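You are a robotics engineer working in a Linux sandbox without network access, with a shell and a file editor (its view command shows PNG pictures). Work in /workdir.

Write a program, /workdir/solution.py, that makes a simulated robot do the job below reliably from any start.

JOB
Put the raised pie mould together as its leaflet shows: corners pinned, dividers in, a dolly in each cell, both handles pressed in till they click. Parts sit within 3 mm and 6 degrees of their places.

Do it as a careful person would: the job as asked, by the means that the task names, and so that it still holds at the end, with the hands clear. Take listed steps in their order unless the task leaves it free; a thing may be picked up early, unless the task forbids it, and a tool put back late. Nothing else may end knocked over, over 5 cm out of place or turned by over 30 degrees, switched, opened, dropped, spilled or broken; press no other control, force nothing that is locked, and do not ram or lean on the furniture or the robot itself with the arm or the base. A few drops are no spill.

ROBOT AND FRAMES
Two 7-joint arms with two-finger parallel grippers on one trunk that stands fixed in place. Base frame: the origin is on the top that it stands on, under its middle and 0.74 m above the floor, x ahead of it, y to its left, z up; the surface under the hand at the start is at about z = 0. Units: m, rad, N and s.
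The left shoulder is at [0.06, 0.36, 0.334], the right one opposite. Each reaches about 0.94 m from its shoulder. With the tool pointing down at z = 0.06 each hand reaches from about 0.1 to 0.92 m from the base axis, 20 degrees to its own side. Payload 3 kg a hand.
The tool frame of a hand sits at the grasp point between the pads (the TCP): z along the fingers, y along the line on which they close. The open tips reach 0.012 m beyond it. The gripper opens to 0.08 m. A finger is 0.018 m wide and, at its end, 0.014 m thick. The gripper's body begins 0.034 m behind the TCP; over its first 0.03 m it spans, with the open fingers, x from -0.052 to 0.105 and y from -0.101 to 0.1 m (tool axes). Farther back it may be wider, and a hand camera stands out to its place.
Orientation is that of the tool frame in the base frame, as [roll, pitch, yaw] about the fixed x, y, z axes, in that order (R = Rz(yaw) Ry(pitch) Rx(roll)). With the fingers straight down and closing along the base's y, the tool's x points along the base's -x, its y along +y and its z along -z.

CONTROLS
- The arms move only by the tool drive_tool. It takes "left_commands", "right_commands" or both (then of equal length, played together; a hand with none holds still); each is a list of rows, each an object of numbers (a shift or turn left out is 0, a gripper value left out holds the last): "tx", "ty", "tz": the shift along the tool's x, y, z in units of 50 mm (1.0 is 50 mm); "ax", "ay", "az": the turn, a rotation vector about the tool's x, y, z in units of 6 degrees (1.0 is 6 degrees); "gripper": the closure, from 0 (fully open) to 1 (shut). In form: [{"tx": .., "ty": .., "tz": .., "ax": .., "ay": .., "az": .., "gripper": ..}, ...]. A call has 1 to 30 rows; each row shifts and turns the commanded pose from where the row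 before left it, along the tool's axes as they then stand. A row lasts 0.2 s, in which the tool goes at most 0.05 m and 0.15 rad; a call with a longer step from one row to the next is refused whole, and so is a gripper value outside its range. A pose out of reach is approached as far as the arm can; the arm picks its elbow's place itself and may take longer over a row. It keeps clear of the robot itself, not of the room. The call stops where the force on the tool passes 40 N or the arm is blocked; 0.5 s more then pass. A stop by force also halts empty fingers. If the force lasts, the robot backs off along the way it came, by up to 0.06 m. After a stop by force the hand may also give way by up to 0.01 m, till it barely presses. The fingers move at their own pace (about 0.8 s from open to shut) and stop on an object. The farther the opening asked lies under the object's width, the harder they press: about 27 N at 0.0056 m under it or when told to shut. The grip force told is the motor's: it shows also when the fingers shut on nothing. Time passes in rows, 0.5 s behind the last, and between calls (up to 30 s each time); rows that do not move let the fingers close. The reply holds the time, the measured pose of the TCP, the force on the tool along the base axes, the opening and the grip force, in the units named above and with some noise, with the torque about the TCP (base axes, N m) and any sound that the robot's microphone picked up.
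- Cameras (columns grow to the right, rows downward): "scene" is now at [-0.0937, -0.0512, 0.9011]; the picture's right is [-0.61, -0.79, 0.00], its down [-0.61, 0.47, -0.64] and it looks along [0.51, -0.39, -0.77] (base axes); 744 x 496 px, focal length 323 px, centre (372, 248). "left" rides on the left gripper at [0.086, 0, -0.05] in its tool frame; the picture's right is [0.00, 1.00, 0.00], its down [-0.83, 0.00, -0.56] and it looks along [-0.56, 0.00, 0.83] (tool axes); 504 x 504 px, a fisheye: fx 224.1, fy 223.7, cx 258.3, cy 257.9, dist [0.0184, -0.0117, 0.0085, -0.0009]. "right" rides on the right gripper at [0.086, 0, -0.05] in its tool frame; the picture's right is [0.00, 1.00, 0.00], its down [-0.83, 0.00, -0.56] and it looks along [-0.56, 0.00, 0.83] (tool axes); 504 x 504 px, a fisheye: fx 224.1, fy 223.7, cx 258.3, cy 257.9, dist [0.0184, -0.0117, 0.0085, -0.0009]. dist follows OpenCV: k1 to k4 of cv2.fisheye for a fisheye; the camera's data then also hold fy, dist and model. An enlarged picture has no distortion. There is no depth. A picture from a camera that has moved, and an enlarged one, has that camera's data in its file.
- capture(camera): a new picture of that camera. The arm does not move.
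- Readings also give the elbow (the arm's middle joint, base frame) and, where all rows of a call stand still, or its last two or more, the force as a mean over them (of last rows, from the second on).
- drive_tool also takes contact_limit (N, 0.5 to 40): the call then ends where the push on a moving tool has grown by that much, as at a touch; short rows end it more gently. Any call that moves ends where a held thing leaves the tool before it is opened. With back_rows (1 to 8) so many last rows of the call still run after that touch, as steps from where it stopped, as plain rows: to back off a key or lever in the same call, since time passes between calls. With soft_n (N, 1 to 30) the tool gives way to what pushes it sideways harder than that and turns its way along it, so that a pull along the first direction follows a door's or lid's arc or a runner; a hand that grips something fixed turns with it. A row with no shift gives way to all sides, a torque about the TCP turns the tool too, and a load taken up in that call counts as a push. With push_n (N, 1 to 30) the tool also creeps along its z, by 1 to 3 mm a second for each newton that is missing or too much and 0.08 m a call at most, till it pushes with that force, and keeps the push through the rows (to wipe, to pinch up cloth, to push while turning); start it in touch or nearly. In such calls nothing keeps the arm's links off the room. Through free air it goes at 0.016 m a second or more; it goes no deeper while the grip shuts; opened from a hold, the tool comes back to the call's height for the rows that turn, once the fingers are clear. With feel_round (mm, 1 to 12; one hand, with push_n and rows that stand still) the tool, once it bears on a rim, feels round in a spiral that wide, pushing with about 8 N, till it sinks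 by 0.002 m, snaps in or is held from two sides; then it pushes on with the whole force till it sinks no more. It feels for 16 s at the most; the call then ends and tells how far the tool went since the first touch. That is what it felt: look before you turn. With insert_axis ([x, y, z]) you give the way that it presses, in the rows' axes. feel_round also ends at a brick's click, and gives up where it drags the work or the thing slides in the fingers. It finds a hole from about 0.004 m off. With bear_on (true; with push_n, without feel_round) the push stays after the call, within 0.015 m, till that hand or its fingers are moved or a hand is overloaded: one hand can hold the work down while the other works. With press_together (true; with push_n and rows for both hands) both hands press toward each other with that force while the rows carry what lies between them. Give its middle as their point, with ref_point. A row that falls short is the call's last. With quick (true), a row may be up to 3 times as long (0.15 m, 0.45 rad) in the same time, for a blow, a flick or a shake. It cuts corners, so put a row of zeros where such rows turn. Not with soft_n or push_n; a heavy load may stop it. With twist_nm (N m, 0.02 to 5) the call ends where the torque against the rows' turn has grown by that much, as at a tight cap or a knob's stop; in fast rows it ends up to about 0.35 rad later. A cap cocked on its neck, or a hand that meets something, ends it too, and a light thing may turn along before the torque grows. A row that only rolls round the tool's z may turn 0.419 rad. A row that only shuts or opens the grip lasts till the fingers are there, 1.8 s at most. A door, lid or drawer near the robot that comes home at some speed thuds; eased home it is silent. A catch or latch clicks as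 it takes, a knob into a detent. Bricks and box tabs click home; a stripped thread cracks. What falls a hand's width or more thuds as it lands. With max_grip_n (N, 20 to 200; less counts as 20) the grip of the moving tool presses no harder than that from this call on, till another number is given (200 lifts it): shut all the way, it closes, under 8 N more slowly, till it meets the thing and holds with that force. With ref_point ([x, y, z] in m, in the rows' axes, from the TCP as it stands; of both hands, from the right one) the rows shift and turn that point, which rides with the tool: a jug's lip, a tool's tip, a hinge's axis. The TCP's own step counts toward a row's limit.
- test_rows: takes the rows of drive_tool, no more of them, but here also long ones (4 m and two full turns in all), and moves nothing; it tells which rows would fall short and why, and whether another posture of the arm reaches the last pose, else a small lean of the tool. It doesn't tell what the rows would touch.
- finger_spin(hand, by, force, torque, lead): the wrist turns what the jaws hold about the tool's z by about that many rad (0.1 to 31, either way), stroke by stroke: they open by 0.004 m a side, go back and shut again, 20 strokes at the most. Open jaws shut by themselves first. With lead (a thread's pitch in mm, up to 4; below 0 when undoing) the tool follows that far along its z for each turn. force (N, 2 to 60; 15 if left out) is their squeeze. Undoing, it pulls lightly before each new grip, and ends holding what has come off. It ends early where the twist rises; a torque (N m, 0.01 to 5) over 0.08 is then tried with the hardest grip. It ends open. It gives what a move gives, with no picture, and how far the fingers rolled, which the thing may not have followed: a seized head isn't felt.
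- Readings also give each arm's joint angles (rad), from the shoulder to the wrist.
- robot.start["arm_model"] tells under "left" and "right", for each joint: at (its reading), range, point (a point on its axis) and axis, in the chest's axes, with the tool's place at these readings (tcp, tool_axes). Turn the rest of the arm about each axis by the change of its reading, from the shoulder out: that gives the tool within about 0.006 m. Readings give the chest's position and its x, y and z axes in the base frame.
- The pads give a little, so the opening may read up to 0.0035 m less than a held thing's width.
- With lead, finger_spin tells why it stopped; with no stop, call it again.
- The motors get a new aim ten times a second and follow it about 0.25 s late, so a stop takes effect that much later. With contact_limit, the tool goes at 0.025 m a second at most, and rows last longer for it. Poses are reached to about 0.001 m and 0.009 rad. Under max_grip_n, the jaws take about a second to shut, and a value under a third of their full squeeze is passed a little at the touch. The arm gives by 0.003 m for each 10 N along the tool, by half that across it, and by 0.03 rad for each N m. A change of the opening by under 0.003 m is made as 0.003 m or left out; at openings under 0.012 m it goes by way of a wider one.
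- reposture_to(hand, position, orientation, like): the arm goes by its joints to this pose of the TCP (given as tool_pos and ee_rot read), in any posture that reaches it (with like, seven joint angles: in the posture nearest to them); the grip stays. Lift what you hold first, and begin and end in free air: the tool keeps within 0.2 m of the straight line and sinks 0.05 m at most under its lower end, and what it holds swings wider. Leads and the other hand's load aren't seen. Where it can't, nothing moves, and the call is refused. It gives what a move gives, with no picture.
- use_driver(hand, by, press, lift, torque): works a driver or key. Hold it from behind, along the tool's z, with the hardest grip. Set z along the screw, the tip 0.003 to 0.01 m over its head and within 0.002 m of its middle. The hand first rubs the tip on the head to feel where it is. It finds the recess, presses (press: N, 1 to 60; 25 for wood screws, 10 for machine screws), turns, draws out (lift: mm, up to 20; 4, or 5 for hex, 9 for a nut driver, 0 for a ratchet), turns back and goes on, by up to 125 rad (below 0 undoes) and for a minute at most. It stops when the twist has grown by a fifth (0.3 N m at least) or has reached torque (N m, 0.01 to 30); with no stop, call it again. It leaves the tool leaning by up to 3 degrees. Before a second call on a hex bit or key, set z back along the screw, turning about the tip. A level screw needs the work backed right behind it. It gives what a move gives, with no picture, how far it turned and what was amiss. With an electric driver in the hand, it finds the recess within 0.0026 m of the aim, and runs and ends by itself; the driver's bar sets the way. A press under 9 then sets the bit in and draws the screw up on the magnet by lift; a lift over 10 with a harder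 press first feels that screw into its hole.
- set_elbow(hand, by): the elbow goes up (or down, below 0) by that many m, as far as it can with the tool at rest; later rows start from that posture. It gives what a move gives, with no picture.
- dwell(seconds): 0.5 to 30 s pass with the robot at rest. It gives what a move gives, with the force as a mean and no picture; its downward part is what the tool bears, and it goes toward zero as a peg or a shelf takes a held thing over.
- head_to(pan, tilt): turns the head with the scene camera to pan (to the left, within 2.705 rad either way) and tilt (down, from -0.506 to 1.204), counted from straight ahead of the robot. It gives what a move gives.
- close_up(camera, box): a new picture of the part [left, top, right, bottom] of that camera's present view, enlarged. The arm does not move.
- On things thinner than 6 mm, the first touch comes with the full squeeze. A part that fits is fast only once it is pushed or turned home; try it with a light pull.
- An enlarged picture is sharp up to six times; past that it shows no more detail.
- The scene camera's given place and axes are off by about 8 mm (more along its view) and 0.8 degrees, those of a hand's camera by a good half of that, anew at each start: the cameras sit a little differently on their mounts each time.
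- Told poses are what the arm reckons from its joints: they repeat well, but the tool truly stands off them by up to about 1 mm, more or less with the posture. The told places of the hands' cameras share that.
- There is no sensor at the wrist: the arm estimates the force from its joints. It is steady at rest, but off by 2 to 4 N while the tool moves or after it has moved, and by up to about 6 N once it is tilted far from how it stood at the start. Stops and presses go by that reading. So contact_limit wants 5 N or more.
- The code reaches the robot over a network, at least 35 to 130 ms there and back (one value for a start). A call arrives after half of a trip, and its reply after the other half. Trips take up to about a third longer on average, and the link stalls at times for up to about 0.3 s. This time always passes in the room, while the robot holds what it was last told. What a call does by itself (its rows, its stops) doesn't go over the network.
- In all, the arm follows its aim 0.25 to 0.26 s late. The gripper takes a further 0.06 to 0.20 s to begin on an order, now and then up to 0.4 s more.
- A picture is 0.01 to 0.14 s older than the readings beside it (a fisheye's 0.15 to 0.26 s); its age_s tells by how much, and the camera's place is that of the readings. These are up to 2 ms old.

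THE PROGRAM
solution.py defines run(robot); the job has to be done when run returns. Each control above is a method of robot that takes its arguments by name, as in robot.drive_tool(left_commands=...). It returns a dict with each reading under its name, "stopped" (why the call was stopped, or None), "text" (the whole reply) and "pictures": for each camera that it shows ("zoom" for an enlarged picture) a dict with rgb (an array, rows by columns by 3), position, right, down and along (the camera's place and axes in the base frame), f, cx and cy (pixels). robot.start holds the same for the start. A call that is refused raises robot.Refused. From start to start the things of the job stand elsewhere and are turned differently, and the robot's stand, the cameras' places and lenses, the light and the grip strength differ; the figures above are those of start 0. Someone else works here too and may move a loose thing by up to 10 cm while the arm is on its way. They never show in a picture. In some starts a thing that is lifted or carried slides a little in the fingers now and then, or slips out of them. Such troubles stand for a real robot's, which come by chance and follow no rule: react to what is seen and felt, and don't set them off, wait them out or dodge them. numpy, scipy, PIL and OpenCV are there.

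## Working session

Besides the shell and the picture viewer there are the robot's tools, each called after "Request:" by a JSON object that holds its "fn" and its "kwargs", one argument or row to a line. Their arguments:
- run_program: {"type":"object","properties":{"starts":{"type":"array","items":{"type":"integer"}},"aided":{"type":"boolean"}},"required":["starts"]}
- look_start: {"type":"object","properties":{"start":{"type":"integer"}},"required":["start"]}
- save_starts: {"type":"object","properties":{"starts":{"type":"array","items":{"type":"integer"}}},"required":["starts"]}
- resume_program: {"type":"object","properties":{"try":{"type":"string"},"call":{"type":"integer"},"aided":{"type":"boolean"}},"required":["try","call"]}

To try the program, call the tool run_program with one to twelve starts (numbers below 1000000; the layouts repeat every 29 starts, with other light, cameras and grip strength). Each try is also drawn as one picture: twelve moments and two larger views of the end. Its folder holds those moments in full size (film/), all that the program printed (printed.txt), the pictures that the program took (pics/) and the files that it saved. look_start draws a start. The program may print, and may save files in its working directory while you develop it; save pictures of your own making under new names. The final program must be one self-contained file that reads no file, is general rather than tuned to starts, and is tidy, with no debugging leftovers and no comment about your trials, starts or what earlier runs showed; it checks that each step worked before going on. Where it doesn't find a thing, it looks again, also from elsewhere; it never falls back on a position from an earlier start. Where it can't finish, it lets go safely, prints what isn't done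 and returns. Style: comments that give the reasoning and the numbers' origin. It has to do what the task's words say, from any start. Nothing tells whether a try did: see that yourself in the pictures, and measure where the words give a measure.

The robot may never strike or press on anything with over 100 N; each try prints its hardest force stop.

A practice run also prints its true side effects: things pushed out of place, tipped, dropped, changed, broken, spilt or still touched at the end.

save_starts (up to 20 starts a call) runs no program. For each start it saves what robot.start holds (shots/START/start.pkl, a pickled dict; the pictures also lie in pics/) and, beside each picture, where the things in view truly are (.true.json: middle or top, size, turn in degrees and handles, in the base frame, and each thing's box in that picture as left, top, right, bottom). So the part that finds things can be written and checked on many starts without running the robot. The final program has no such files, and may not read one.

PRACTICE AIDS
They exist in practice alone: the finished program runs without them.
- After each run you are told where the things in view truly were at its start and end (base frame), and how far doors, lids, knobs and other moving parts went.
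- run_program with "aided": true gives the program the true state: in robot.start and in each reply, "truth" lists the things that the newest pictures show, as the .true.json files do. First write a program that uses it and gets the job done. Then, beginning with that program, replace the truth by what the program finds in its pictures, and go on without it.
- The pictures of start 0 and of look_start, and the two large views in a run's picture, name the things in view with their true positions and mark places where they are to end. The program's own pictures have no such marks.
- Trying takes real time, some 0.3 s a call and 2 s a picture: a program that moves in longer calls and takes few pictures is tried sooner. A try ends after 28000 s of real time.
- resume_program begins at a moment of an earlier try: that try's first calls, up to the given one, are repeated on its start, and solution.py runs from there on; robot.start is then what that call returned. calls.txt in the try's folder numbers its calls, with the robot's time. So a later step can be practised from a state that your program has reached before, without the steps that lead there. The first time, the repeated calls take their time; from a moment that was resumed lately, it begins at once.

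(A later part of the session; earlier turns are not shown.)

```bash
cd /workdir && cat src/d_view.py src/e_scene.py
```

```text
# -------------------------------------------------------------------------- pictures

class View:
    """One picture, the pose of its camera and the (shape, pose) pairs of the hand in it."""

    def __init__(self, picture, camera, hand=()):
        self.data, self.camera, self.hand = picture, camera, list(hand)
        self.rgb = np.asarray(picture["rgb"])
        # Ratios of brightness do not depend on the light; the 12 keeps grain in the dark low.
        self.log = np.log(self.rgb.astype(np.float32) + 12)
        self.fisheye = picture.get("model") == "fisheye"

    def pixels(self, P):
        """Pixel places of points given in the camera's frame."""
        d = self.data
        if self.fisheye:
            r = np.hypot(P[..., 0], P[..., 1]) + 1e-12
            angle = np.arctan2(r, P[..., 2])
            scale = angle * np.polyval([*d["dist"][::-1], 1], np.minimum(angle, 1.6) ** 2) / r
        else:
            scale = 1 / np.maximum(P[..., 2], 1e-6)
        centre = [d["cx"] - 0.5, d["cy"] - 0.5]  # arrays count from a pixel's middle
        return P[..., :2] * scale[..., None] * [d["f"], d.get("fy", d["f"])] + centre

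    def shows(self, uv, rim=4):
        size = np.array(self.rgb.shape[1::-1])
        inside = np.all((uv > rim) & (uv < size - 1 - rim), -1)
        if self.fisheye:  # the lens draws a disc of 254 px radius
            inside &= norm(uv - [self.data["cx"], self.data["cy"]]) < 252 - rim
        return inside


def seen_edges(view, shape, T, screens):
    """Edge points of a shape (T: shape to camera) that the view shows, 3 px or more apart."""
    eye = inv(T)[:3, 3]
    points = shape.points + shape.radius[:, None] * unit(np.cross(shape.along, shape.points - eye))
    uv = view.pixels(apply(T, points))
    run = view.pixels(apply(T, points + shape.along * Shape.STEP * MM)) - uv
    length = np.minimum(norm(run), 3) * view.shows(uv)
    keep = np.flatnonzero(np.diff(np.floor(np.cumsum(length) / 3), prepend=0))
    keep = keep[~shape.hides(eye, points[keep], -0.1 * MM)]
    for screen, S in screens:
        keep = keep[~screen.hides(inv(S)[:3, 3], apply(inv(S) @ T, points[keep]), 0.7 * MM)]
    return points[keep], uv[keep], unit(run[keep])


def edge_strength(view, uv, run, reach, taps):
    """Contrast across the drawn edges, from -reach to +reach pixels off them."""
    pitch = reach / (taps // 2)
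    blur = max(0.6, 0.6 * float(np.median(pitch)))
    image = cv2.GaussianBlur(view.log, (0, 0), blur)
    steps = (np.arange(taps + 2) - taps // 2 - 1) * pitch[:, None]
    across = uv[:, None] + steps[..., None] * (run[:, None, ::-1] * [-1, 1])
    profile = 0
    for side in (-1.5, 0, 1.5):
        at = (across + side * run[:, None]).astype(np.float32)
        profile = profile + cv2.remap(image, at, None, cv2.INTER_CUBIC,
                                      borderMode=cv2.BORDER_REPLICATE) / 3
    slope = norm(profile[:, 2:] - profile[:, :-2]) / (2 * pitch[:, None])
    return slope * np.hypot(blur, 0.8)


class Fit:
    """Fits numbers x (0 = as expected) so that drawn edges fall on edges in the pictures.

    Each sight is (view, shape, place, screens): place(x) is the shape's pose in the camera's
    frame, screens are the (shape, pose) pairs that may hide it.  spread says how far each
    number may be off.  support is the share of the drawn edges that were found, in the
    direction where it is least: a thing that has slid along its long edges keeps those.
    """

    TAPS = 41
    FAINT = 0.035  # contrast at which an edge counts half; grain and wood stay below it

    def __init__(self, sights, spread):
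        self.sights = sights
        self.spread = np.array(spread, float)
        self.x = np.zeros(len(spread))
        self.support, self.doubt, self.count = 0.0, 0.0, 0
        width = 1.0
        while width > 0.02 and self.search(width) > 6:
            width *= 0.4
        for _ in range(3):
            self.settle()

    def gather(self, width):
        """Per edge point: pixels moved per unit of x, reach in pixels, contrasts, direction."""
        out = []
        for view, shape, place, screens in self.sights:
            points, uv, run = seen_edges(view, shape, place(self.x), screens)
            if len(points):
                normal = run[:, ::-1] * [-1, 1]
                J = np.stack([((view.pixels(apply(place(self.x + d), points)) - uv) * normal).sum(1)
                              for d in 1e-6 * np.eye(len(self.x))], 1) / 1e-6
                reach = np.clip(2.5 * width * norm(J * self.spread), 5, 150)
                out.append((J, reach, edge_strength(view, uv, run, reach, self.TAPS), run))
        return [np.concatenate(column) for column in zip(*out)] if out else None

    def search(self, width):
        """Try many x at once and take the best; returns the reach in pixels that it had."""
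        data = self.gather(width)
        if data is None:
            return 0
        # The few edges across a thin plate get as much say as the many along it.
        run = data[3]
        say = np.cumsum((run @ np.linalg.inv(run.T @ run + 8 * np.eye(2)) * run).sum(1))
        J, reach, contrast, _ = (a[np.searchsorted(say, np.linspace(0, say[-1], 400))] for a in data)
        half = self.TAPS // 2
        crest = contrast / (maximum_filter1d(contrast, 5, axis=1) + 1e-9)
        merit = crest ** 2 * contrast ** 2 / (contrast ** 2 + (2 * self.FAINT) ** 2)
        merit[:, [0, -1]] = merit.mean(1, keepdims=True)
        best, cloud = np.zeros((1, len(self.x))), width * self.spread
        for count in (3000, 1500, 700, 400):
            tries = best[RNG.integers(len(best), size=count)]
            tries = np.vstack([best, tries + RNG.normal(size=tries.shape) * cloud])
            tap = np.clip(np.rint(tries @ (J.T * half / reach)).astype(int) + half, 0, 2 * half)
            score = merit[np.arange(len(J)), tap].mean(1)
            score -= 0.003 * (((self.x + tries) / self.spread) ** 2).sum(1)
            best, cloud = tries[np.argsort(-score)[:24]], cloud * 0.4
        self.x = self.x + best[0]
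        return np.percentile(reach, 75)

    def settle(self):
        """Least squares on the nearest crests of contrast, to a fraction of a pixel."""
        data = self.gather(0)
        if data is None:
            return
        J, reach, contrast, run = data
        left, mid, right = contrast[:, :-2], contrast[:, 1:-1], contrast[:, 2:]
        merit = ((mid > left) & (mid >= right)) * mid ** 2 / (mid ** 2 + self.FAINT ** 2)
        tap = np.arange(1, self.TAPS - 1) - self.TAPS // 2
        tap = tap + np.clip((right - left) / np.maximum(2 * (2 * mid - left - right), 1e-9), -1, 1)
        where = tap * reach[:, None] / (self.TAPS // 2)
        rows, step = np.arange(len(J)), 0 * self.x
        prior = 3 / self.spread ** 2  # neighbours on an edge err alike: three count as one
        for gate in (2.0, 1.5, 1.0, 1.0):
            off = where - (J @ step)[:, None]
            near = merit * np.exp(-0.5 * (off / gate) ** 2)
            pick = near.argmax(1)
            weight = near[rows, pick]
            H = (J.T * weight) @ J + np.diag(prior)
            step = np.linalg.solve(H, (J.T * weight) @ where[rows, pick] - prior * self.x)
        self.x = self.x + step
        found = (merit * mid)[rows, pick] / (contrast.max(1) + 1e-9)
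        found *= np.exp(-0.5 * (off[rows, pick] / 0.7) ** 2)
        drawn = run.T @ run + np.eye(2)
        self.support = eigvalsh((run.T * found) @ run, drawn)[0]
        self.doubt = eigvalsh((run.T * (1 - found)) @ run, drawn)[1]
        self.count = len(J)

# ----------------------------------------------------------------------------- scene

# A fit's support is 0.5 to 0.7 where the thing is, and 0.2 to 0.35 where it is not.
SURE, LIKELY = 0.45, 0.37
UNSEEN = -1.0


class Thing:
    """A shape at a pose.  It moves with its holder: the rack, block, base or hand."""

    def __init__(self, name, shape, T, holder=None, kind=None):
        self.name, self.shape, self.kind = name, shape, kind
        self.width = None    # between the pads, while it is held
        self.taken = None    # its pose in the hand as the fingers shut, or after a slide
        self.astray = False  # a part that stands neither on the table nor down in a slot
        self.home = False    # down in its place and, if a handle, clicked in
        self.put(T, holder)

    def put(self, T, holder):
        self.holder = holder
        self.local = inv(pose_of(holder)) @ T

    @property
    def pose(self):
        return pose_of(self.holder) @ self.local

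    def corners(self):
        return apply(self.pose, self.shape.corners())


def pose_of(holder):
    return holder.pose if holder else np.eye(4)


class TopView:
    """The table from above, on a grid, at any height; made from several pictures."""

    CELL = 0.003
    XS, YS = np.arange(-0.1, 0.8, CELL), np.arange(-1.0, 0.7, CELL)

    def __init__(self, views, load=None):
        self.views = views
        self.clear = np.ones(views[0].rgb.shape[:2], np.uint8)
        if load:  # a part in the hand covers the same pixels in every picture
            uv = views[-1].pixels(apply(inv(views[-1].camera) @ load.pose, load.shape.points))
            cv2.fillConvexPoly(self.clear, cv2.convexHull(uv.astype(np.int32)), 0)
            self.clear = cv2.erode(self.clear, np.ones((21, 21)))
        self.layers = {}

    def layer(self, cue, z):
        """A cue at height z (mm), as a mean in which the nearest cameras count most."""
        if (cue, z) not in self.layers:
            grid = np.stack(np.meshgrid(self.XS, self.YS, z * MM, indexing="ij"), -1)[:, :, 0]
            total, weights = 0, 1.0
            for view in self.views:
                P = apply(inv(view.camera), grid)
                uv = view.pixels(P).astype(np.float32)
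                # Most of a picture is grey table: its median takes out light and colour cast.
                grey = np.median(view.log[40:300, 100:400], (0, 1))
                image = cv2.remap(view.log, uv, None, cv2.INTER_LINEAR) - grey
                weight = view.shows(uv, 6) * cv2.remap(self.clear, uv, None, 0) / norm(P) ** 5
                total, weights = total + weight * getattr(self, cue)(image), weights + weight
            self.layers[cue, z] = gaussian_filter(total / weights, 0.7)
        return self.layers[cue, z]

    @staticmethod
    def wood(image):
        return np.clip((image[..., 0] - image[..., 2] - 0.15) / 0.3, 0, 1)

    @staticmethod
    def light(image):
        return np.clip(image.mean(2), -0.6, 0.6)

    @staticmethod
    def edge(image):
        """+1 on an edge along x, -1 on one along y: twice its heading, as a complex number."""
        gx, gy = np.gradient(image, axis=(0, 1))
        doubled = ((gy - 1j * gx) ** 2).mean(2)
        return doubled / (abs(doubled) + 0.04 ** 2)

    def scan(self, probes, yaws, allowed):
        """Yield score and pose where a pattern of (cue, weight, z, points) probes fits best."""
        best = np.full(allowed.shape, -9, np.float32)
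        heading = np.zeros(allowed.shape)
        pad, (rows, columns) = 90, allowed.shape
        for yaw in yaws:
            score = np.zeros_like(best)
            for cue, weight, z, points in probes:
                spin = np.exp(-2j * yaw) if cue == "edge" else 1
                field = (self.layer(cue, z) * spin).real * weight / len(points)
                field = np.pad(field.astype(np.float32), pad)
                cells = points * MM @ flat(yaw=yaw)[:2, :2].T / self.CELL
                for i, j in np.rint(cells).astype(int) + pad:
                    score += field[i:i + rows, j:j + columns]
            heading[score > best] = yaw
            best = np.maximum(best, score)
        best[~allowed] = -9
        while best.max() > 0:
            i, j = np.unravel_index(best.argmax(), best.shape)
            yield best[i, j], flat(self.XS[i], self.YS[j], 0, heading[i, j])
            best[max(i - 5, 0):i + 6, max(j - 5, 0):j + 6] = -9

    def table_side(self):
        """y of the table's right edge: the one long line along x beyond the arm's foot."""
        score = self.layer("edge", 0).real[(self.XS > 0.08) & (self.XS < 0.6)].mean(0)
        score[self.YS > FOOT[1, 3] - 0.15] = 0
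        note('side', self.YS[score.argmax()].round(3), score.max().round(2))
        return self.YS[score.argmax()] if score.max() > 0.25 else None

    def nearest(self, T):
        return sorted(self.views, key=lambda view: apart(view.camera, T))[:2]

    def inside(self, T, low, high):
        grid = np.stack(np.meshgrid(self.XS, self.YS, 0, indexing="ij"), -1)[:, :, 0]
        P = apply(inv(T), grid)
        return np.all((P > low) & (P < high), -1)


def rim(half_x, half_y, count):
    """Points round a rectangle."""
    t = np.linspace(-1, 1, count, endpoint=False)
    one = np.ones(count)
    return np.c_[np.r_[t, one, -t, -one] * half_x, np.r_[-one, t, one, -t] * half_y]


def level_edges(items, z, weights):
    """Probes for the edges at height z (mm) that run along x and along y."""
    points = np.vstack([apply(T, shape.points) for shape, T in items]) / MM
    along = np.vstack([shape.along @ T[:3, :3].T for shape, T in items])
    found = [points[(abs(points[:, 2] - z) < 1) & (abs(along[:, k]) > 0.9), :2] for k in (0, 1)]
    return [("edge", sign * weight, z, spots[::len(spots) // 40 + 1])
            for sign, weight, spots in zip((1, -1), weights, found) if weight and len(spots)]


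def pattern(shape, riders):
    """How to search the top view for a shape: its probes and the headings to try."""
    if shape is LEAFLET:  # its white margin against the darker table; it faces the robot
        probes = [("light", sign, 3, np.c_[np.linspace(-200, 200, 16), np.full(16, 2 + 6 * sign)])
                  for sign in (1, -1)]
        for z, sign in itertools.product((25, 50, 85), (1, -1)):
            x, y = 210 - 6 * sign, z / np.tan(LEAFLET_SLOPE)
            probes.append(("light", sign / 3, z, np.array([(x, y), (-x, y)])))
        return probes, np.arange(-0.4, 0.4, 0.02) - PI / 2
    if shape is DOLLY.shape:  # wood within its knob and body, none round them
        rings = ((0.5, 85, 6), (0.3, 50, 16), (0.2, 3, 16), (-0.3, 85, 26), (-0.4, 50, 30),
                 (-0.3, 3, 30))
        return [("wood", w, z, rim(r, r, 3)) for w, z, r in rings], np.arange(0, PI / 2, 0.13)
    x, y, z = np.rint(shape.bounds()[1] / MM)
    items = [(shape, np.eye(4))] + [(part.shape, part.local) for part in riders]
    wall_tops = level_edges(items, z + 60, (0.5, 0))
    if shape is BASE:
        return level_edges(items[:1], z, (0.7, 0.7)) + wall_tops, np.arange(0, 2 * PI, 0.04)
    probes = [("wood", 0.6, z, rim(x - 6, y - 6, 5)), ("wood", 0.4, z, rim(0.57 * x, 0.57 * y, 2)),
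              ("wood", -0.5, z, rim(x + 6, y + 6, 4)), ("wood", -0.5, 3, rim(x + 6, y + 6, 4))]
    for part in riders:  # black handles and brass heads tell the block's front from its back
        if part.kind in (HANDLE, PIN):
            weight, height = (-0.2, 50) if part.kind is HANDLE else (0.03, 85)
            probes.append(("wood", weight, height, part.local[None, :2, 3] / MM))
    return probes + level_edges(items[:1], z, (0.15, 0.15)) + wall_tops, np.arange(0, 2 * PI, 0.05)


class Scene:
    """What is known of the table."""

    def __init__(self):
        self.things = []
        self.base, self.rack, self.block = (
            Thing(name, shape, np.eye(4))
            for name, shape in (("base", BASE), ("rack", RACK), ("block", BLOCK)))
        self.side = UNSEEN  # y of the table's right edge; the room's wall stands just beyond it
        self.back = 1.0   # x of the wall behind the table
        self.left = 0.8   # y from which on the other kit lies

    def riders(self, holder):
        return [thing for thing in self.things if thing.holder is holder]

    def imagine(self):
        """A copy of the scene in which things can be moved about, and each thing's twin in it."""
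        later, twin = copy.copy(self), {thing: copy.copy(thing) for thing in self.things}
        later.things, later.base = list(twin.values()), twin[self.base]
        for thing in later.things:
            thing.holder = twin.get(thing.holder, thing.holder)
        return later, twin

    def loose(self, kind):
        return [part for part in self.things if part.kind is kind and part.holder is not self.base]

    def open_places(self, kind):
        """Empty places on the base, the farthest from the arm's foot first."""
        taken = [part.local for part in self.riders(self.base) if part.kind is kind]
        places = [T for T in kind.places if all(apart(T, other) > 0.02 for other in taken)]
        return sorted(places, key=lambda T: -apart(self.base.pose @ T, FOOT))

    def screens(self, view, member):
        """What may hide a thing in a picture."""
        return view.hand + [(other.shape, inv(view.camera) @ other.pose)
                            for other in self.things if other is not member]

    def measure(self, thing, views, spread, pivot=None, alone=False, starts=None):
        """Fit a thing's pose.  spread: (x, y, z in mm, turns in mrad) in the pivot's frame.

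        The search is random and may catch a wrong edge, so the best of some starts counts.
        """
        pivot = thing.pose if pivot is None else pivot
        members, fits = [thing] + ([] if alone else self.riders(thing)), []
        for start in starts or [np.eye(4)] * 2:
            sights = []
            for view, member in itertools.product(views, members):
                A, B = inv(view.camera) @ pivot @ start, inv(pivot) @ member.pose
                sights.append((view, member.shape, lambda x, A=A, B=B: A @ moved(x) @ B,
                               self.screens(view, member)))
            fits.append(Fit(sights, np.maximum(spread, 1e-3) * 0.001))
            fits[-1].pose = pivot @ start @ moved(fits[-1].x) @ inv(pivot) @ thing.pose
        fit = max(fits, key=lambda fit: fit.support - fit.doubt)
        note('   fit', thing.name, 'held' * (type(thing.holder).__name__ == 'Arm') + 'alone' * alone, (np.r_[(inv(pivot) @ fit.pose @ inv(thing.pose) @ pivot)[:3, 3], turn_of(inv(pivot) @ fit.pose @ inv(thing.pose) @ pivot)] * 1000).round(1), 'sup %.2f %.2f n %d' % (fit.support, 1 - fit.doubt, fit.count))
        return fit

    def measure_on_table(self, thing, views, far=3, alone=False):
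        """Fit a thing that may have slid on the table by some mm."""
        swing = 0.7 * far / abs(thing.shape.corners()[:, :2]).max()  # as far at its ends
        # Most of a dolly's edges are round and fit at any heading: try its body at several.
        headings = np.arange(-2, 3) * PI / 10 if thing.kind is DOLLY else (0, 0)
        return self.measure(thing, views, (far, far, 0.7, 2, 2, swing),
                            flat(*thing.corners().mean(0)[:2]), alone,
                            [flat(yaw=yaw) for yaw in headings])

    def find(self, thing, top, known):
        """Put a thing where the top view shows it; False if it is nowhere to be seen.

        A thing that is known already is sought round its last place and heading.
        """
        probes, yaws = pattern(thing.shape, self.riders(thing))
        before, allowed = thing.pose, top.inside(np.eye(4), -2, (2, self.left + 0.1, 2))
        if known:
            allowed &= top.inside(on_table(before), -0.16, 0.16)
            yaws = yaws if thing.kind else yaws[abs(wrap(yaws - yaw_of(before))) < 1.2]
        for other in self.things:
            if other is not thing and not other.holder:
                low, high = other.shape.bounds()
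                allowed &= ~top.inside(other.pose, low - 0.018, high + 0.018)
        best = 0, None
        for score, T in itertools.islice(top.scan(probes, yaws, allowed), 5):
            thing.put(T, None)
            fit = self.measure_on_table(thing, top.nearest(T), 4)
            note('      score %.2f' % score)
            likely = fit.support > LIKELY or thing.shape is LEAFLET  # that is drawn only roughly
            if likely and score + fit.support > max(best[0], 1.05):
                best = score + fit.support, on_table(fit.pose)
        thing.put(best[1] if best[0] else before, None)
        note('find', thing.name, best[0], thing.pose[:2, 3], np.degrees(yaw_of(thing.pose)))
        return best[0] > 0
```

```bash
cd /workdir && cat src/f_arm.py src/g_plan.py
```

```text
# ------------------------------------------------------------------- arm's geometry
# The right arm of robot.start["arm_model"], as Denavit-Hartenberg rows (a, d, sin alpha).

FOOT = flat(0.06, -0.36, 0.001)
ROWS = ((0, 0.333, 0), (0, 0, -1), (0, 0.316, 1), (0.0825, 0, 1),
        (-0.0825, 0.384, -1), (0, 0, 1), (0.088, 0, 1))
TOOL = flat(z=0.207)
SIGN, ZERO = np.array([1, 1, 1, -1, 1, -1, 1]), np.array([0, 0, 0, 0, 0, PI, PI])
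LOW = np.array([-2.862, -1.727, -2.862, 0.105, -2.862, -0.575, -3.647])
HIGH = np.array([2.862, 1.727, 2.862, 3.036, 2.862, 3.124, 2.076])
JOINT_ROOM = 0.03
REST = np.array([0, -0.5, 0, 1.85, 0, 1.8, 0])  # hand 0.6 m up, above the other arm's work

# Its outline as chains of balls: (joint frame, radius, from, to, how many), in mm.
LIMBS = ((0, 75, (-80, 35, 30), (-80, -35, 30), 2), (0, 76, (0, 0, 20), (0, 0, 50), 2),
         (0, 64, (0, 0, 90), (0, 0, 120), 2),
         (1, 60, (0, 0, -180), (0, 0, -150), 2), (1, 60, (0, 0, -120), (0, -80, 0), 5),
         (2, 60, (0, 0, -40), (0, 0, 40), 3), (2, 60, (0, 0, 80), (0, -120, 0), 5),
         (2, 60, (0, -170, 0), (0, -170, 0), 1), (3, 60, (0, 0, -90), (82, 55, 0), 4),
         (4, 60, (0, 0, 0), (0, 0, 0), 1), (4, 60, (0, 0, 55), (-82, 80, 0), 4),
         (5, 58, (0, 0, -260), (0, 35, -180), 3), (5, 42, (0, 75, -140), (0, 90, -50), 4),
         (5, 55, (0, 75, 0), (0, 10, 0), 3), (6, 52, (44, 0, 0), (44, 0, 0), 1),
         (7, 50, (0, 0, -20), (0, 0, 85), 4))
BALL_FRAME = np.concatenate([[frame] * n for frame, _, _, _, n in LIMBS])
BALL_RADIUS = np.concatenate([[radius] * n for _, radius, _, _, n in LIMBS]) * MM
BALL_MIDDLE = np.concatenate([np.linspace(a, b, n) for _, _, a, b, n in LIMBS]) * MM


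def link(i, angle):
    a, d, sin_alpha = ROWS[i]
    c, s = np.cos(angle), np.sin(angle)
    T = np.tile(flat(z=d), np.shape(angle) + (1, 1))
    T[..., 0, 0], T[..., 0, 1], T[..., 1, 0], T[..., 1, 1] = c, -s, s, c
    return pose((a, 0, 0), (sin_alpha * PI / 2, 0, 0)) @ T


def joint_room(q):
    return np.minimum(q - LOW, HIGH - q).min(-1)


class Linkage:
    """Kinematics of one arm; the left one is the mirror image of the right."""

    def __init__(self, name):
        self.name = name
        self.side = np.array([1, 1 if name == "right" else -1, 1])
        self.mirror = np.outer([*self.side, 1], [*self.side, 1])

    def chain(self, q):
        """Frames of the foot, the seven joints and the tool, for one posture or many."""
        angle = np.asarray(q) * SIGN + ZERO
        frames = [np.tile(FOOT, angle.shape[:-1] + (1, 1))]
        for i in range(7):
            frames.append(frames[-1] @ link(i, angle[..., i]))
        return np.stack(frames + [frames[-1] @ TOOL], -3) * self.mirror

    def balls(self, frames):
        at = frames[..., BALL_FRAME, :, :]
        return (at[..., :3, :3] @ (BALL_MIDDLE * self.side)[..., None])[..., 0] + at[..., :3, 3]

    def postures(self, T, count=130):
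        """Postures that put the tool at T: closed form for each of many angles of joint 7."""
        T = T * self.mirror
        t7 = np.tile(np.linspace(LOW[6], HIGH[6], count) + PI, 4)
        wrist_over, shoulder = np.repeat([0, 0, 1, 1], count), np.repeat([1, -1, 1, -1], count)
        R6 = T[:3, :3] @ link(6, t7)[:, :3, :3].swapaxes(1, 2)
        wrist = (T @ inv(TOOL))[:3, 3] - ROWS[6][0] * R6[:, :, 0]
        v = np.einsum("nij,ni->nj", R6, raised(FOOT, ROWS[0][1])[:3, 3] - wrist)
        upper, crank, fore = ROWS[2][1], ROWS[3][0], ROWS[4][1]
        l1, l2 = np.hypot(upper, crank), np.hypot(fore, crank)
        with np.errstate(invalid="ignore"):  # out of reach gives NaN, which fails the last test
            t4 = np.arccos((l1 ** 2 + l2 ** 2 - norm(v) ** 2) / (2 * l1 * l2))
            t4 -= PI + np.arctan2(crank, upper) + np.arctan2(crank, fore)
            a = crank - crank * np.cos(t4) - upper * np.sin(t4)
            b = crank * np.sin(t4) - upper * np.cos(t4) - fore
            t5 = np.arcsin(v[:, 2] / a)
            t5 = np.where(wrist_over, PI - t5, t5)
            t6 = np.arctan2(b, a * np.cos(t5)) - np.arctan2(v[:, 1], v[:, 0])
            R3 = R6 @ (link(3, t4) @ link(4, t5) @ link(5, t6))[:, :3, :3].swapaxes(1, 2)
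            t2 = shoulder * np.arccos(np.clip(R3[:, 2, 2], -1, 1))
            t1 = np.arctan2(shoulder * R3[:, 1, 2], shoulder * R3[:, 0, 2])
            t3 = np.arctan2(shoulder * R3[:, 2, 1], -shoulder * R3[:, 2, 0])
            q = (np.stack([t1, t2, t3, t4, t5, t6, t7], 1) - ZERO) * SIGN
            q = wrap(q - (LOW + HIGH) / 2) + (LOW + HIGH) / 2
            return q[joint_room(q) > JOINT_ROOM]

    def follow(self, q, T):
        """Postures after a short straight move to T by least joint motion, as drive_tool goes."""
        for _ in range(3):
            F = self.chain(q) * self.mirror
            axes, tool, goal = F[:, 1:8, :3, 2] * SIGN[:, None], F[:, 8], T * self.mirror
            J = np.concatenate([np.cross(axes, tool[:, None, :3, 3] - F[:, 1:8, :3, 3]), axes], 2)
            turn = np.cross(tool[:, :3, :3], goal[None, :3, :3], axis=1).sum(2) / 2
            miss = np.concatenate([goal[:3, 3] - tool[:, :3, 3], turn], 1)[..., None]
            q = q + (J @ np.linalg.solve(J.swapaxes(1, 2) @ J + 1e-6 * np.eye(6), miss))[..., 0]
        return q


# ------------------------------------------------------------------------ free room

class Boxes:
    """Boxes with their middles, axes and half sizes."""

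    def __init__(self, middle, axes, half):
        self.middle, self.axes, self.half = middle, axes, half

    @staticmethod
    def of(items):
        rows = [(apply(T, (low + high) / 2), T[:3, :3], (high - low) / 2)
                for shape, T in items for low, high in shape.boxes]
        return Boxes(*map(np.array, zip(*rows)))

    def to_points(self, points):
        """Distance from each point to the nearest box."""
        local = points @ np.hstack(self.axes) - (self.middle[:, None] @ self.axes).ravel()
        beyond = np.maximum(abs(local) - self.half.ravel(), 0) ** 2
        return np.sqrt((beyond[..., 0::3] + beyond[..., 1::3] + beyond[..., 2::3]).min(-1))

    def lowest(self, poses):
        """Height of the lowest corner, for each pose of these boxes."""
        up = poses[:, 2, :3]
        reach = (abs(up @ self.axes) * self.half[:, None]).sum(2)
        return (self.middle @ up.T - reach).min(0) + poses[:, 2, 3]

    def to_boxes(self, other, poses, enough=0.04):
        """For each pose of the other boxes, a lower bound on their distance from these."""
        middle = other.middle @ poses[:, :3, :3].swapaxes(1, 2) + poses[:, None, :3, 3]
        local = middle @ np.hstack(self.axes) - (self.middle[:, None] @ self.axes).ravel()
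        local = local.reshape(*middle.shape[:2], -1, 3)
        rough = norm(np.maximum(abs(local) - self.half, 0)) - norm(other.half)[:, None]
        n, i, j = np.nonzero(rough < enough)
        R = self.axes[j].swapaxes(1, 2) @ poses[n, :3, :3] @ other.axes[i]
        d, mine, theirs = local[n, i, j], self.half[j], other.half[i]
        gap_a = abs(d) - mine - (abs(R) @ theirs[..., None])[..., 0]
        gap_b = abs(d[:, None] @ R)[:, 0] - theirs - (mine[:, None] @ abs(R))[:, 0]
        out = np.full(len(poses), enough)
        np.minimum.at(out, n, np.maximum(norm(np.maximum(gap_a, 0)), norm(np.maximum(gap_b, 0))))
        return out


def hand_shapes(gap):
    fingers = [(FINGER, flat(yaw=k * PI) @ flat(y=gap / 2)) for k in (0, 1)]
    return fingers + [(PALM, np.eye(4)), (CAMERA, np.eye(4))]


class Room:
    """How much free room an arm has among the things, with an opening and perhaps a load."""

    def __init__(self, scene, arm, gap, without=None, load=None):
        self.arm = arm
        fixed, sheet, wedge = Shape(), Shape(), Shape()
        fixed.block((-2000, 2000), (-2000, scene.side / MM - 15), (0, 2000))  # side wall
        fixed.block((scene.back / MM, 2000), (-2000, 2000), (0, 2000))        # back wall
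        fixed.block((-110, 80), (-28, 28), (0, 102))                          # camera mast
        fixed.block((-120, 0), (-18, 18), (0, 1000))
        fixed.block((100, 700), (scene.left / MM, 900), (0, 50))              # the other kit
        sheet.block((-210, 210), (0, 327), (-60, 2))
        wedge.block((-210, 210), (95, 190), (0, 133))
        resting = arm.other.chain(arm.other.q)
        self.other = arm.other.balls(resting)
        large = [(fixed, np.eye(4))] + [(shape, resting[8] @ T) for shape, T in hand_shapes(0.08)]
        small = [(TABLE, np.eye(4))]
        for thing in scene.things:
            if thing.shape is LEAFLET:
                large += [(wedge, thing.pose), (sheet, thing.pose @ pose(turn=(LEAFLET_SLOPE, 0, 0)))]
            elif without is None or without not in (thing, thing.holder):
                small.append((thing.shape, thing.pose))
        self.large, self.small = Boxes.of(large), Boxes.of(small)
        self.hand = Boxes.of(hand_shapes(gap) + ([load] if load else []))
        self.body = Boxes.of(hand_shapes(gap)[2:])

    def for_hand(self, tools):
        """Room round the hand; less is counted near the large things, which are known roughly."""
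        return np.minimum(self.large.to_boxes(self.hand, tools, 0.044) - 0.004,
                          self.small.to_boxes(self.hand, tools))

    def for_arm(self, frames):
        """Room between the arm and the things, the other arm, itself and its own hand."""
        balls, r = self.arm.balls(frames), BALL_RADIUS
        trunk, moving = BALL_FRAME <= 2, BALL_FRAME > 0
        wrist, before_wrist = slice(-12, None), slice(0, -9)
        room = (self.large.to_points(balls[:, moving]) - r[moving]).min(1)
        n, k = np.nonzero((balls[..., 2] - r < 0.15) & ~trunk)
        np.minimum.at(room, n, self.small.to_points(balls[n, k]) - r[k])
        itself = norm(balls[:, wrist, None] - balls[:, None, trunk]) - r[trunk] - r[wrist, None]
        other = cdist(balls[:, ~trunk].reshape(-1, 3), self.other) - r
        other = other.min(1).reshape(len(balls), -1) - r[~trunk]
        both = np.concatenate([balls[:, before_wrist], self.other + 0 * balls], 1)
        both = (both - frames[:, 8, None, :3, 3]) @ frames[:, 8, :3, :3]
        # The drive stops by itself where palm or camera come within 35 mm of the robot.
        hand = np.minimum(self.hand.to_points(both), self.body.to_points(both) - 0.024)
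        hand = hand - np.r_[r[before_wrist], r]
        return np.min([room, itself.min((1, 2)), other.min(1), hand.min(1)], 0)

# -------------------------------------------------------------------------- planning

ARM_ROOM = 0.014   # the balls stand for the arm to within about 6 mm
HAND_ROOM = 0.002  # straight above a measured part the hand keeps its line to 1 mm
LIFT = 0.13        # takes a part well over the tallest thing, a dolly in its cell (103 mm)

# Leans of the hand, best first.  A slight one shows the camera a part's lower end, a strong
# one reaches nearer to the arm's foot or keeps the hand off a wall.
LEANS = (0.2, 0.1, 0.0, 0.3, -0.1, 0.45, -0.2, 0.6, -0.35, 0.8, -0.5, 1.0, -0.7, 1.15, 1.3)


def strain(room, q):
    """How unwelcome postures are: near a joint's end or near anything; inf if too near."""
    free, joints = room.for_arm(room.arm.chain(q)), joint_room(q)
    cost = (np.maximum(0.06 - free, 0) / 0.03) ** 2 + (np.maximum(0.3 - joints, 0) / 0.2) ** 2
    return np.where((free > ARM_ROOM) & (joints > JOINT_ROOM), cost, np.inf)


def backed(T, by):
    """A tool pose drawn back: straight up, or as steeply as slanting pads allow."""
    up, closing = np.eye(3)[2], T[:3, 1]
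    return pose(by * unit(up - closing * closing[2] * (abs(closing[2]) > 0.4))) @ T


def descents(room, T, least):
    """Postures, at least `least` above T, from which the tool goes straight down to it."""
    found = [np.zeros((0, 8))]
    free = room.for_hand(np.array([backed(T, z) for z in np.linspace(0, LIFT, 16)])).min()
    q = room.arm.postures(T) if free > HAND_ROOM else []
    cost = np.zeros(len(q))
    for z in np.linspace(0, LIFT, 5):
        if not len(q):
            break
        before, q = q, room.arm.follow(q, backed(T, z))
        # Near a singular posture the elbow swings far, or flips, in a short move of the tool.
        swing = abs(q - before).max(1) / 0.4
        flip = 0.45 / np.hypot(np.sin(q[:, 1]), np.cos(q[:, 2]))
        cost = np.maximum(cost, strain(room, q) + swing ** 4 + flip ** 4)
        q, cost = q[cost < 9], cost[cost < 9]
        if z >= least:
            found.append(np.c_[q, cost + 10 * (LIFT - z) + (0.002 / free) ** 2])
    found = np.vstack(found)
    return found[:, :7], found[:, 7]


@functools.cache
def grips(kind):
    """(cost, tool on the part, width between the pads) of every grip, the handiest first."""
    part, body = Boxes.of([(kind.shape, np.eye(4))]), Boxes.of(hand_shapes(0)[2:])
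    found = []
    for (rank, lean), hold in itertools.product(enumerate(LEANS), kind.holds):
        corner = 10.3 * np.cos(lean) + 8.9 * abs(np.sin(lean))  # of a fingertip, below the TCP
        hand = (pose((hold.shift * MM, 0, 0), (hold.slant, 0, 0))
                @ in_mm(0, 0, corner - (4 if hold.slant else 0)) @ hand_down(0, lean))
        for yaw in np.arange(0, 360, 22.5 if hold.heading is None else 180) + (hold.heading or 0):
            grip = in_mm(0, 0, hold.floor, yaw) @ hand
            if part.to_boxes(body, grip[None])[0] > 0.004:
                cost = 0.15 * (rank + hold.floor - kind.holds[0].floor)
                cost += hold.cost + 0.1 * abs(hold.shift) + 3 * abs(hold.slant)
                found.append((cost, grip, hold.width * MM))
    return sorted(found, key=lambda row: row[0])


TAKE_PLAY, PUT_PLAY = 0.010, 0.007  # opening beyond the part's width


def early(kind, grip):
    """How far above its place a part is let go because the fingers are in its way."""
    tips = Boxes.of(hand_shapes(0)[:2]).lowest(grip[None])[0]
    return max(kind.sunk + 0.0025 - tips, 0)


class Way:
    """One end of a transfer: descents of the hand round a part, worked out once each."""

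    def __init__(self, scene, arm, part, play, least):
        self.rooms = {hold.width * MM: Room(scene, arm, hold.width * MM + play, without=part)
                      for hold in part.kind.holds}
        self.least, self.known = least, {}

    def __call__(self, T, width):
        key = width, *T.round(4).ravel()
            self.known[key] = descents(self.rooms[width], T, self.least)


def way_to_take(scene, arm, part):
    return Way(scene, arm, part, TAKE_PLAY, 0.05)


def way_to_put(scene, arm, part):
    return Way(scene, arm, part, PUT_PLAY, part.kind.gates[0] + 0.02)


# grip: the tool on the part.  place: the part on its new holder (None: the table).
# over_part and over_place: postures straight above the two.
Plan = collections.namedtuple("Plan", "cost part grip width holder place over_part over_place")


def plan_transfer(scene, arm, part, holder, places):
    """The best grip and postures to take a part to one of some places, or None."""
    kind, best = part.kind, None
    taking, putting = way_to_take(scene, arm, part), way_to_put(scene, arm, part)
    held = part.holder is arm
    turns = np.linspace(0, 2 * PI, kind.turns or 16, endpoint=False)
    places = [place @ flat(yaw=turn) for place in places for turn in turns]
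    for extra, grip, width in [(0, inv(part.local), part.width)] if held else grips(kind):
        if best and best.cost < extra + 0.6:
            continue
        take, take_cost = (arm.q[None], np.zeros(1)) if held else taking(part.pose @ grip, width)
        above = early(kind, grip)
        for place in places if len(take) else ():
            put, put_cost = putting(raised(pose_of(holder) @ place @ grip, above), width)
            if len(put):
                travel = abs(take - arm.q).max(1)[:, None] + 2 * abs(take[:, None] - put).max(2)
                cost = take_cost[:, None] + 1.5 * put_cost + 0.15 * travel + extra
                i, j = np.unravel_index(cost.argmin(), cost.shape)
                if not best or cost[i, j] < best.cost:
                    best = Plan(cost[i, j], part, grip, width, holder, place, take[i], put[j])
    return best


def floor_room(scene, thing, poses):
    """Free table round a thing if it stood at each of the poses."""
    ends = Shape()
    ends.block((-2000, 2000), (-2000, scene.side / MM), (0, 50))
    ends.block((-2000, 2000), (scene.left / MM, 2000), (0, 50))
    ends.block((-2000, 0), (-2000, 2000), (0, 50))
    ends.block((0, 132), (-425, -295), (0, 50))  # the arm's foot
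    others = [(other.shape, other.pose) for other in scene.things
              if other is not thing and not other.holder]
    body = Boxes.of([(thing.shape, np.eye(4))])
    return Boxes.of(others + [(ends, np.eye(4))]).to_boxes(body, np.array(poses))


def free_spots(scene, part):
    """(holder, pose on it) where a part can be set down for a while."""
    spots = [(holder, T) for holder, slots in ((scene.rack, IN_RACK), (scene.block, IN_BLOCK))
             for kind, T in slots if kind is part.kind
             and all(apart(rider.local, T) > 0.01 for rider in scene.riders(holder))]
    if part.kind in (DOLLY, HANDLE):  # these stand on the bare table, best well off the foot
        ring = [on_table(FOOT) @ flat(yaw=yaw) @ flat(reach) for reach in (0.35, 0.3, 0.4, 0.25)
                for yaw in sorted(np.arange(-1.5, 1.5, 0.15), key=abs)]
        spots += [(None, T) for T, free in zip(ring, floor_room(scene, part, ring)) if free > 0.03]
    return spots[:12]


def plan_relay(scene, arm, part, places):
    """A transfer to a free spot from which another grip takes the part on to its place."""
    for holder, T in free_spots(scene, part):
        later, twin = scene.imagine()
        twin[part].put(pose_of(holder) @ T, None)
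        if plan_transfer(later, arm, twin[part], later.base, places):
            plan = plan_transfer(scene, arm, part, holder, [T])
            if plan:
                return plan
    return None


def excess_strain(scene, arm, part, slots, place):
    """0 if a part goes from one of the slots to a place with ease, up to 30 if not at all."""
    taking, putting, least = way_to_take(scene, arm, part), way_to_put(scene, arm, part), 30
    for extra, grip, width in grips(part.kind):
        if least <= max(extra - 3.5, 0):
            break
        cost = putting(place @ grip, width)[1].min(initial=99) + max(extra, 1.5) - 4
        if cost < least:
            direct = any(len(taking(slot @ grip, width)[1]) for slot in slots)
            least = min(least, cost + (0 if direct else 8 if part.kind is HANDLE else 20))
    return max(least, 0)


def hardship(scene, arm, T, enough=np.inf):
    """How hard the outer places still to be filled are to reach if the base stands at T."""
    later, total = scene.imagine()[0], 0
    later.base.put(T, None)
    for kind in ORDER:
        slots = [part.pose for part in later.loose(kind)]
        for part, place in zip(later.loose(kind), later.open_places(kind)):
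            if kind in (SHORT, LONG, HANDLE) and total < enough:
                total += excess_strain(later, arm, part, slots, T @ place)
            part.put(T @ place, later.base)
    return total


def tow_path(start, change):
    return [start @ flat(*change * share) for share in np.linspace(0, 1, 7)[1:]]


def plan_tow(scene, arm, part):
    """A grip on a part in the base to drag the base by, if that makes the rest easier."""
    base, best = scene.base, None
    steps = np.arange(-0.15, 0.151, 0.015)
    # A part at the base's end can only pull it lengthwise; a long wall is near its middle.
    sideways, turns = (steps, np.arange(-0.45, 0.46, 0.15)) if part.kind is LONG else ([0], [0])
    changes = np.array(list(itertools.product(steps, sideways, [0], turns)))
    ends = np.array([base.pose @ flat(*change) for change in changes])
    price = 4 + 40 * norm(changes[:, :2]) + 10 * abs(changes[:, 3])
    # A quick guess at the hardship, to pick the few moves that are worth working out.
    spots = (ends[:, None] @ np.array(HANDLE.places + LONG.places))[..., :2, 3]
    crowding = (np.maximum(0.215 - norm(spots - FOOT[:2, 3]), 0)
                + np.maximum(scene.side + 0.15 - spots[..., 1], 0)).sum(1)
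    needed = min(floor_room(scene, base, [base.pose])[0], 0.008) - 0.001
    free = np.flatnonzero(floor_room(scene, base, ends) > needed)
    least = hardship(scene, arm, base.pose)
    for i in sorted(free, key=lambda i: price[i] + 300 * crowding[i])[:25]:
        path = tow_path(base.pose, changes[i])
        if price[i] < least and floor_room(scene, base, path).min() > needed:
            cost = price[i] + hardship(scene, arm, ends[i], least - price[i])
            plan = cost < least and plan_drag(scene, arm, part, path)
            if plan:
                least, best = cost, plan
    note('tow', least, best and (inv(base.pose) @ best.place)[:2, 3], best and yaw_of(inv(base.pose) @ best.place))
    return best


def plan_drag(scene, arm, part, path):
    """The handiest grip on a part in the base with which the arm can follow the base's path."""
    taking, best = way_to_take(scene, arm, part), None
    for extra, grip, width in grips(part.kind):
        over, cost = taking(part.pose @ grip, width)
        room = Room(scene, arm, width + TAKE_PLAY, without=scene.base)
        tools = [T @ part.local @ grip for T in [scene.base.pose] + path]
        tools.append(backed(tools[-1], 0.05))
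        if len(over) and room.for_hand(np.array(tools)).min() > 0.008:
            q = over
            for T in tools:
                q = arm.follow(q, T)
                cost = np.maximum(cost, strain(room, q))
            cost = cost + extra + 0.3 * abs(over - arm.q).max(1)
            if cost.min() < (best.cost if best else np.inf):
                best = Plan(cost.min(), part, grip, width, None, path[-1], over[cost.argmin()], None)
    return best


def plan_next(scene, arm, kind):
    """The next transfer of a part of that kind: to its place, or else to a spot on the way."""
    parts = sorted(scene.loose(kind), key=lambda part: -part.pose[1, 3])  # by the wall last
    parts, places = scene.riders(arm) or parts, scene.open_places(kind)
    plans = itertools.chain(
        (plan_transfer(scene, arm, part, scene.base, [T]) for T in places for part in parts),
        (plan_relay(scene, arm, part, places) for part in parts))
    return next(filter(None, plans), None)


class Route:
    """Finds postures between which the arm can go by its joints without touching anything."""

    # Room for the arm, room for the hand, height of the hand's or the load's lowest corner.
    NEEDS = np.array([0.025, 0.02, 0.125])

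    def __init__(self, room, start, goal):
        self.room, self.ends = room, np.array([start, goal])
        self.at_ends = self.margins(self.ends) - [0.002, 0.001, 0.004]

    def margins(self, q):
        frames = self.room.arm.chain(q)
        return np.c_[self.room.for_arm(frames), self.room.for_hand(frames[:, 8]),
                     self.room.hand.lowest(frames[:, 8])]

    def reach(self, a, b, ease):
        """Share of the line from a to b that is free; near a tight end less room has to do."""
        line = np.linspace(a, b, int(norm(b - a) / 0.04) + 3)
        away = np.maximum(cdist(line, self.ends) - 0.05, 0)[..., None] * [0.03, 0.03, 0.1]
        needs = np.minimum(self.NEEDS * (1 - 0.4 * ease), (self.at_ends + away * (1 - ease)).min(1))
        for first in range(0, len(line), 24):
            piece = slice(first, first + 24)
            free = (self.margins(line[piece]) > needs[piece]).all(1)
            if not free.all():
                return max(first + free.argmin() - 1, 0) / len(line)
        return 1

    def find(self):
        """Grow a tree from each end towards random postures till they meet, then cut corners."""
        trees = [[[end]] for end in self.ends]
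        for attempt in range(1500):
            ease, side = min(attempt / 600, 0.85), attempt % 2
            aim = self.ends[1]
            if attempt:
                about = self.ends[0] + RNG.random() * (self.ends[1] - self.ends[0])
                scatter = RNG.normal(size=7) * RNG.uniform(0.1, min(0.3 + attempt / 60, 1.5))
                aim = np.clip(about + scatter, LOW + 0.06, HIGH - 0.06)
            for tree in trees[side], trees[1 - side]:
                branch = tree[norm(np.array([b[-1] for b in tree]) - aim).argmin()]
                share = self.reach(branch[-1], aim, ease)
                if share == 0:
                    break
                aim = aim if share == 1 else branch[-1] + 0.8 * share * (aim - branch[-1])
                tree.append(branch + [aim])
            if share == 1:
                note('route', attempt)
                return self.shortened(trees[0][-1] + trees[1][-1][-2::-1], ease)
        raise Trouble("the arm has no free way")

    def shortened(self, path, ease):
        out, i = [], 0
        while i < len(path) - 1:
            i = next(j for j in range(len(path) - 1, i, -1)
                     if j == i + 1 or self.reach(path[i], path[j], ease) == 1)
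            out.append(path[i])
        return out
```

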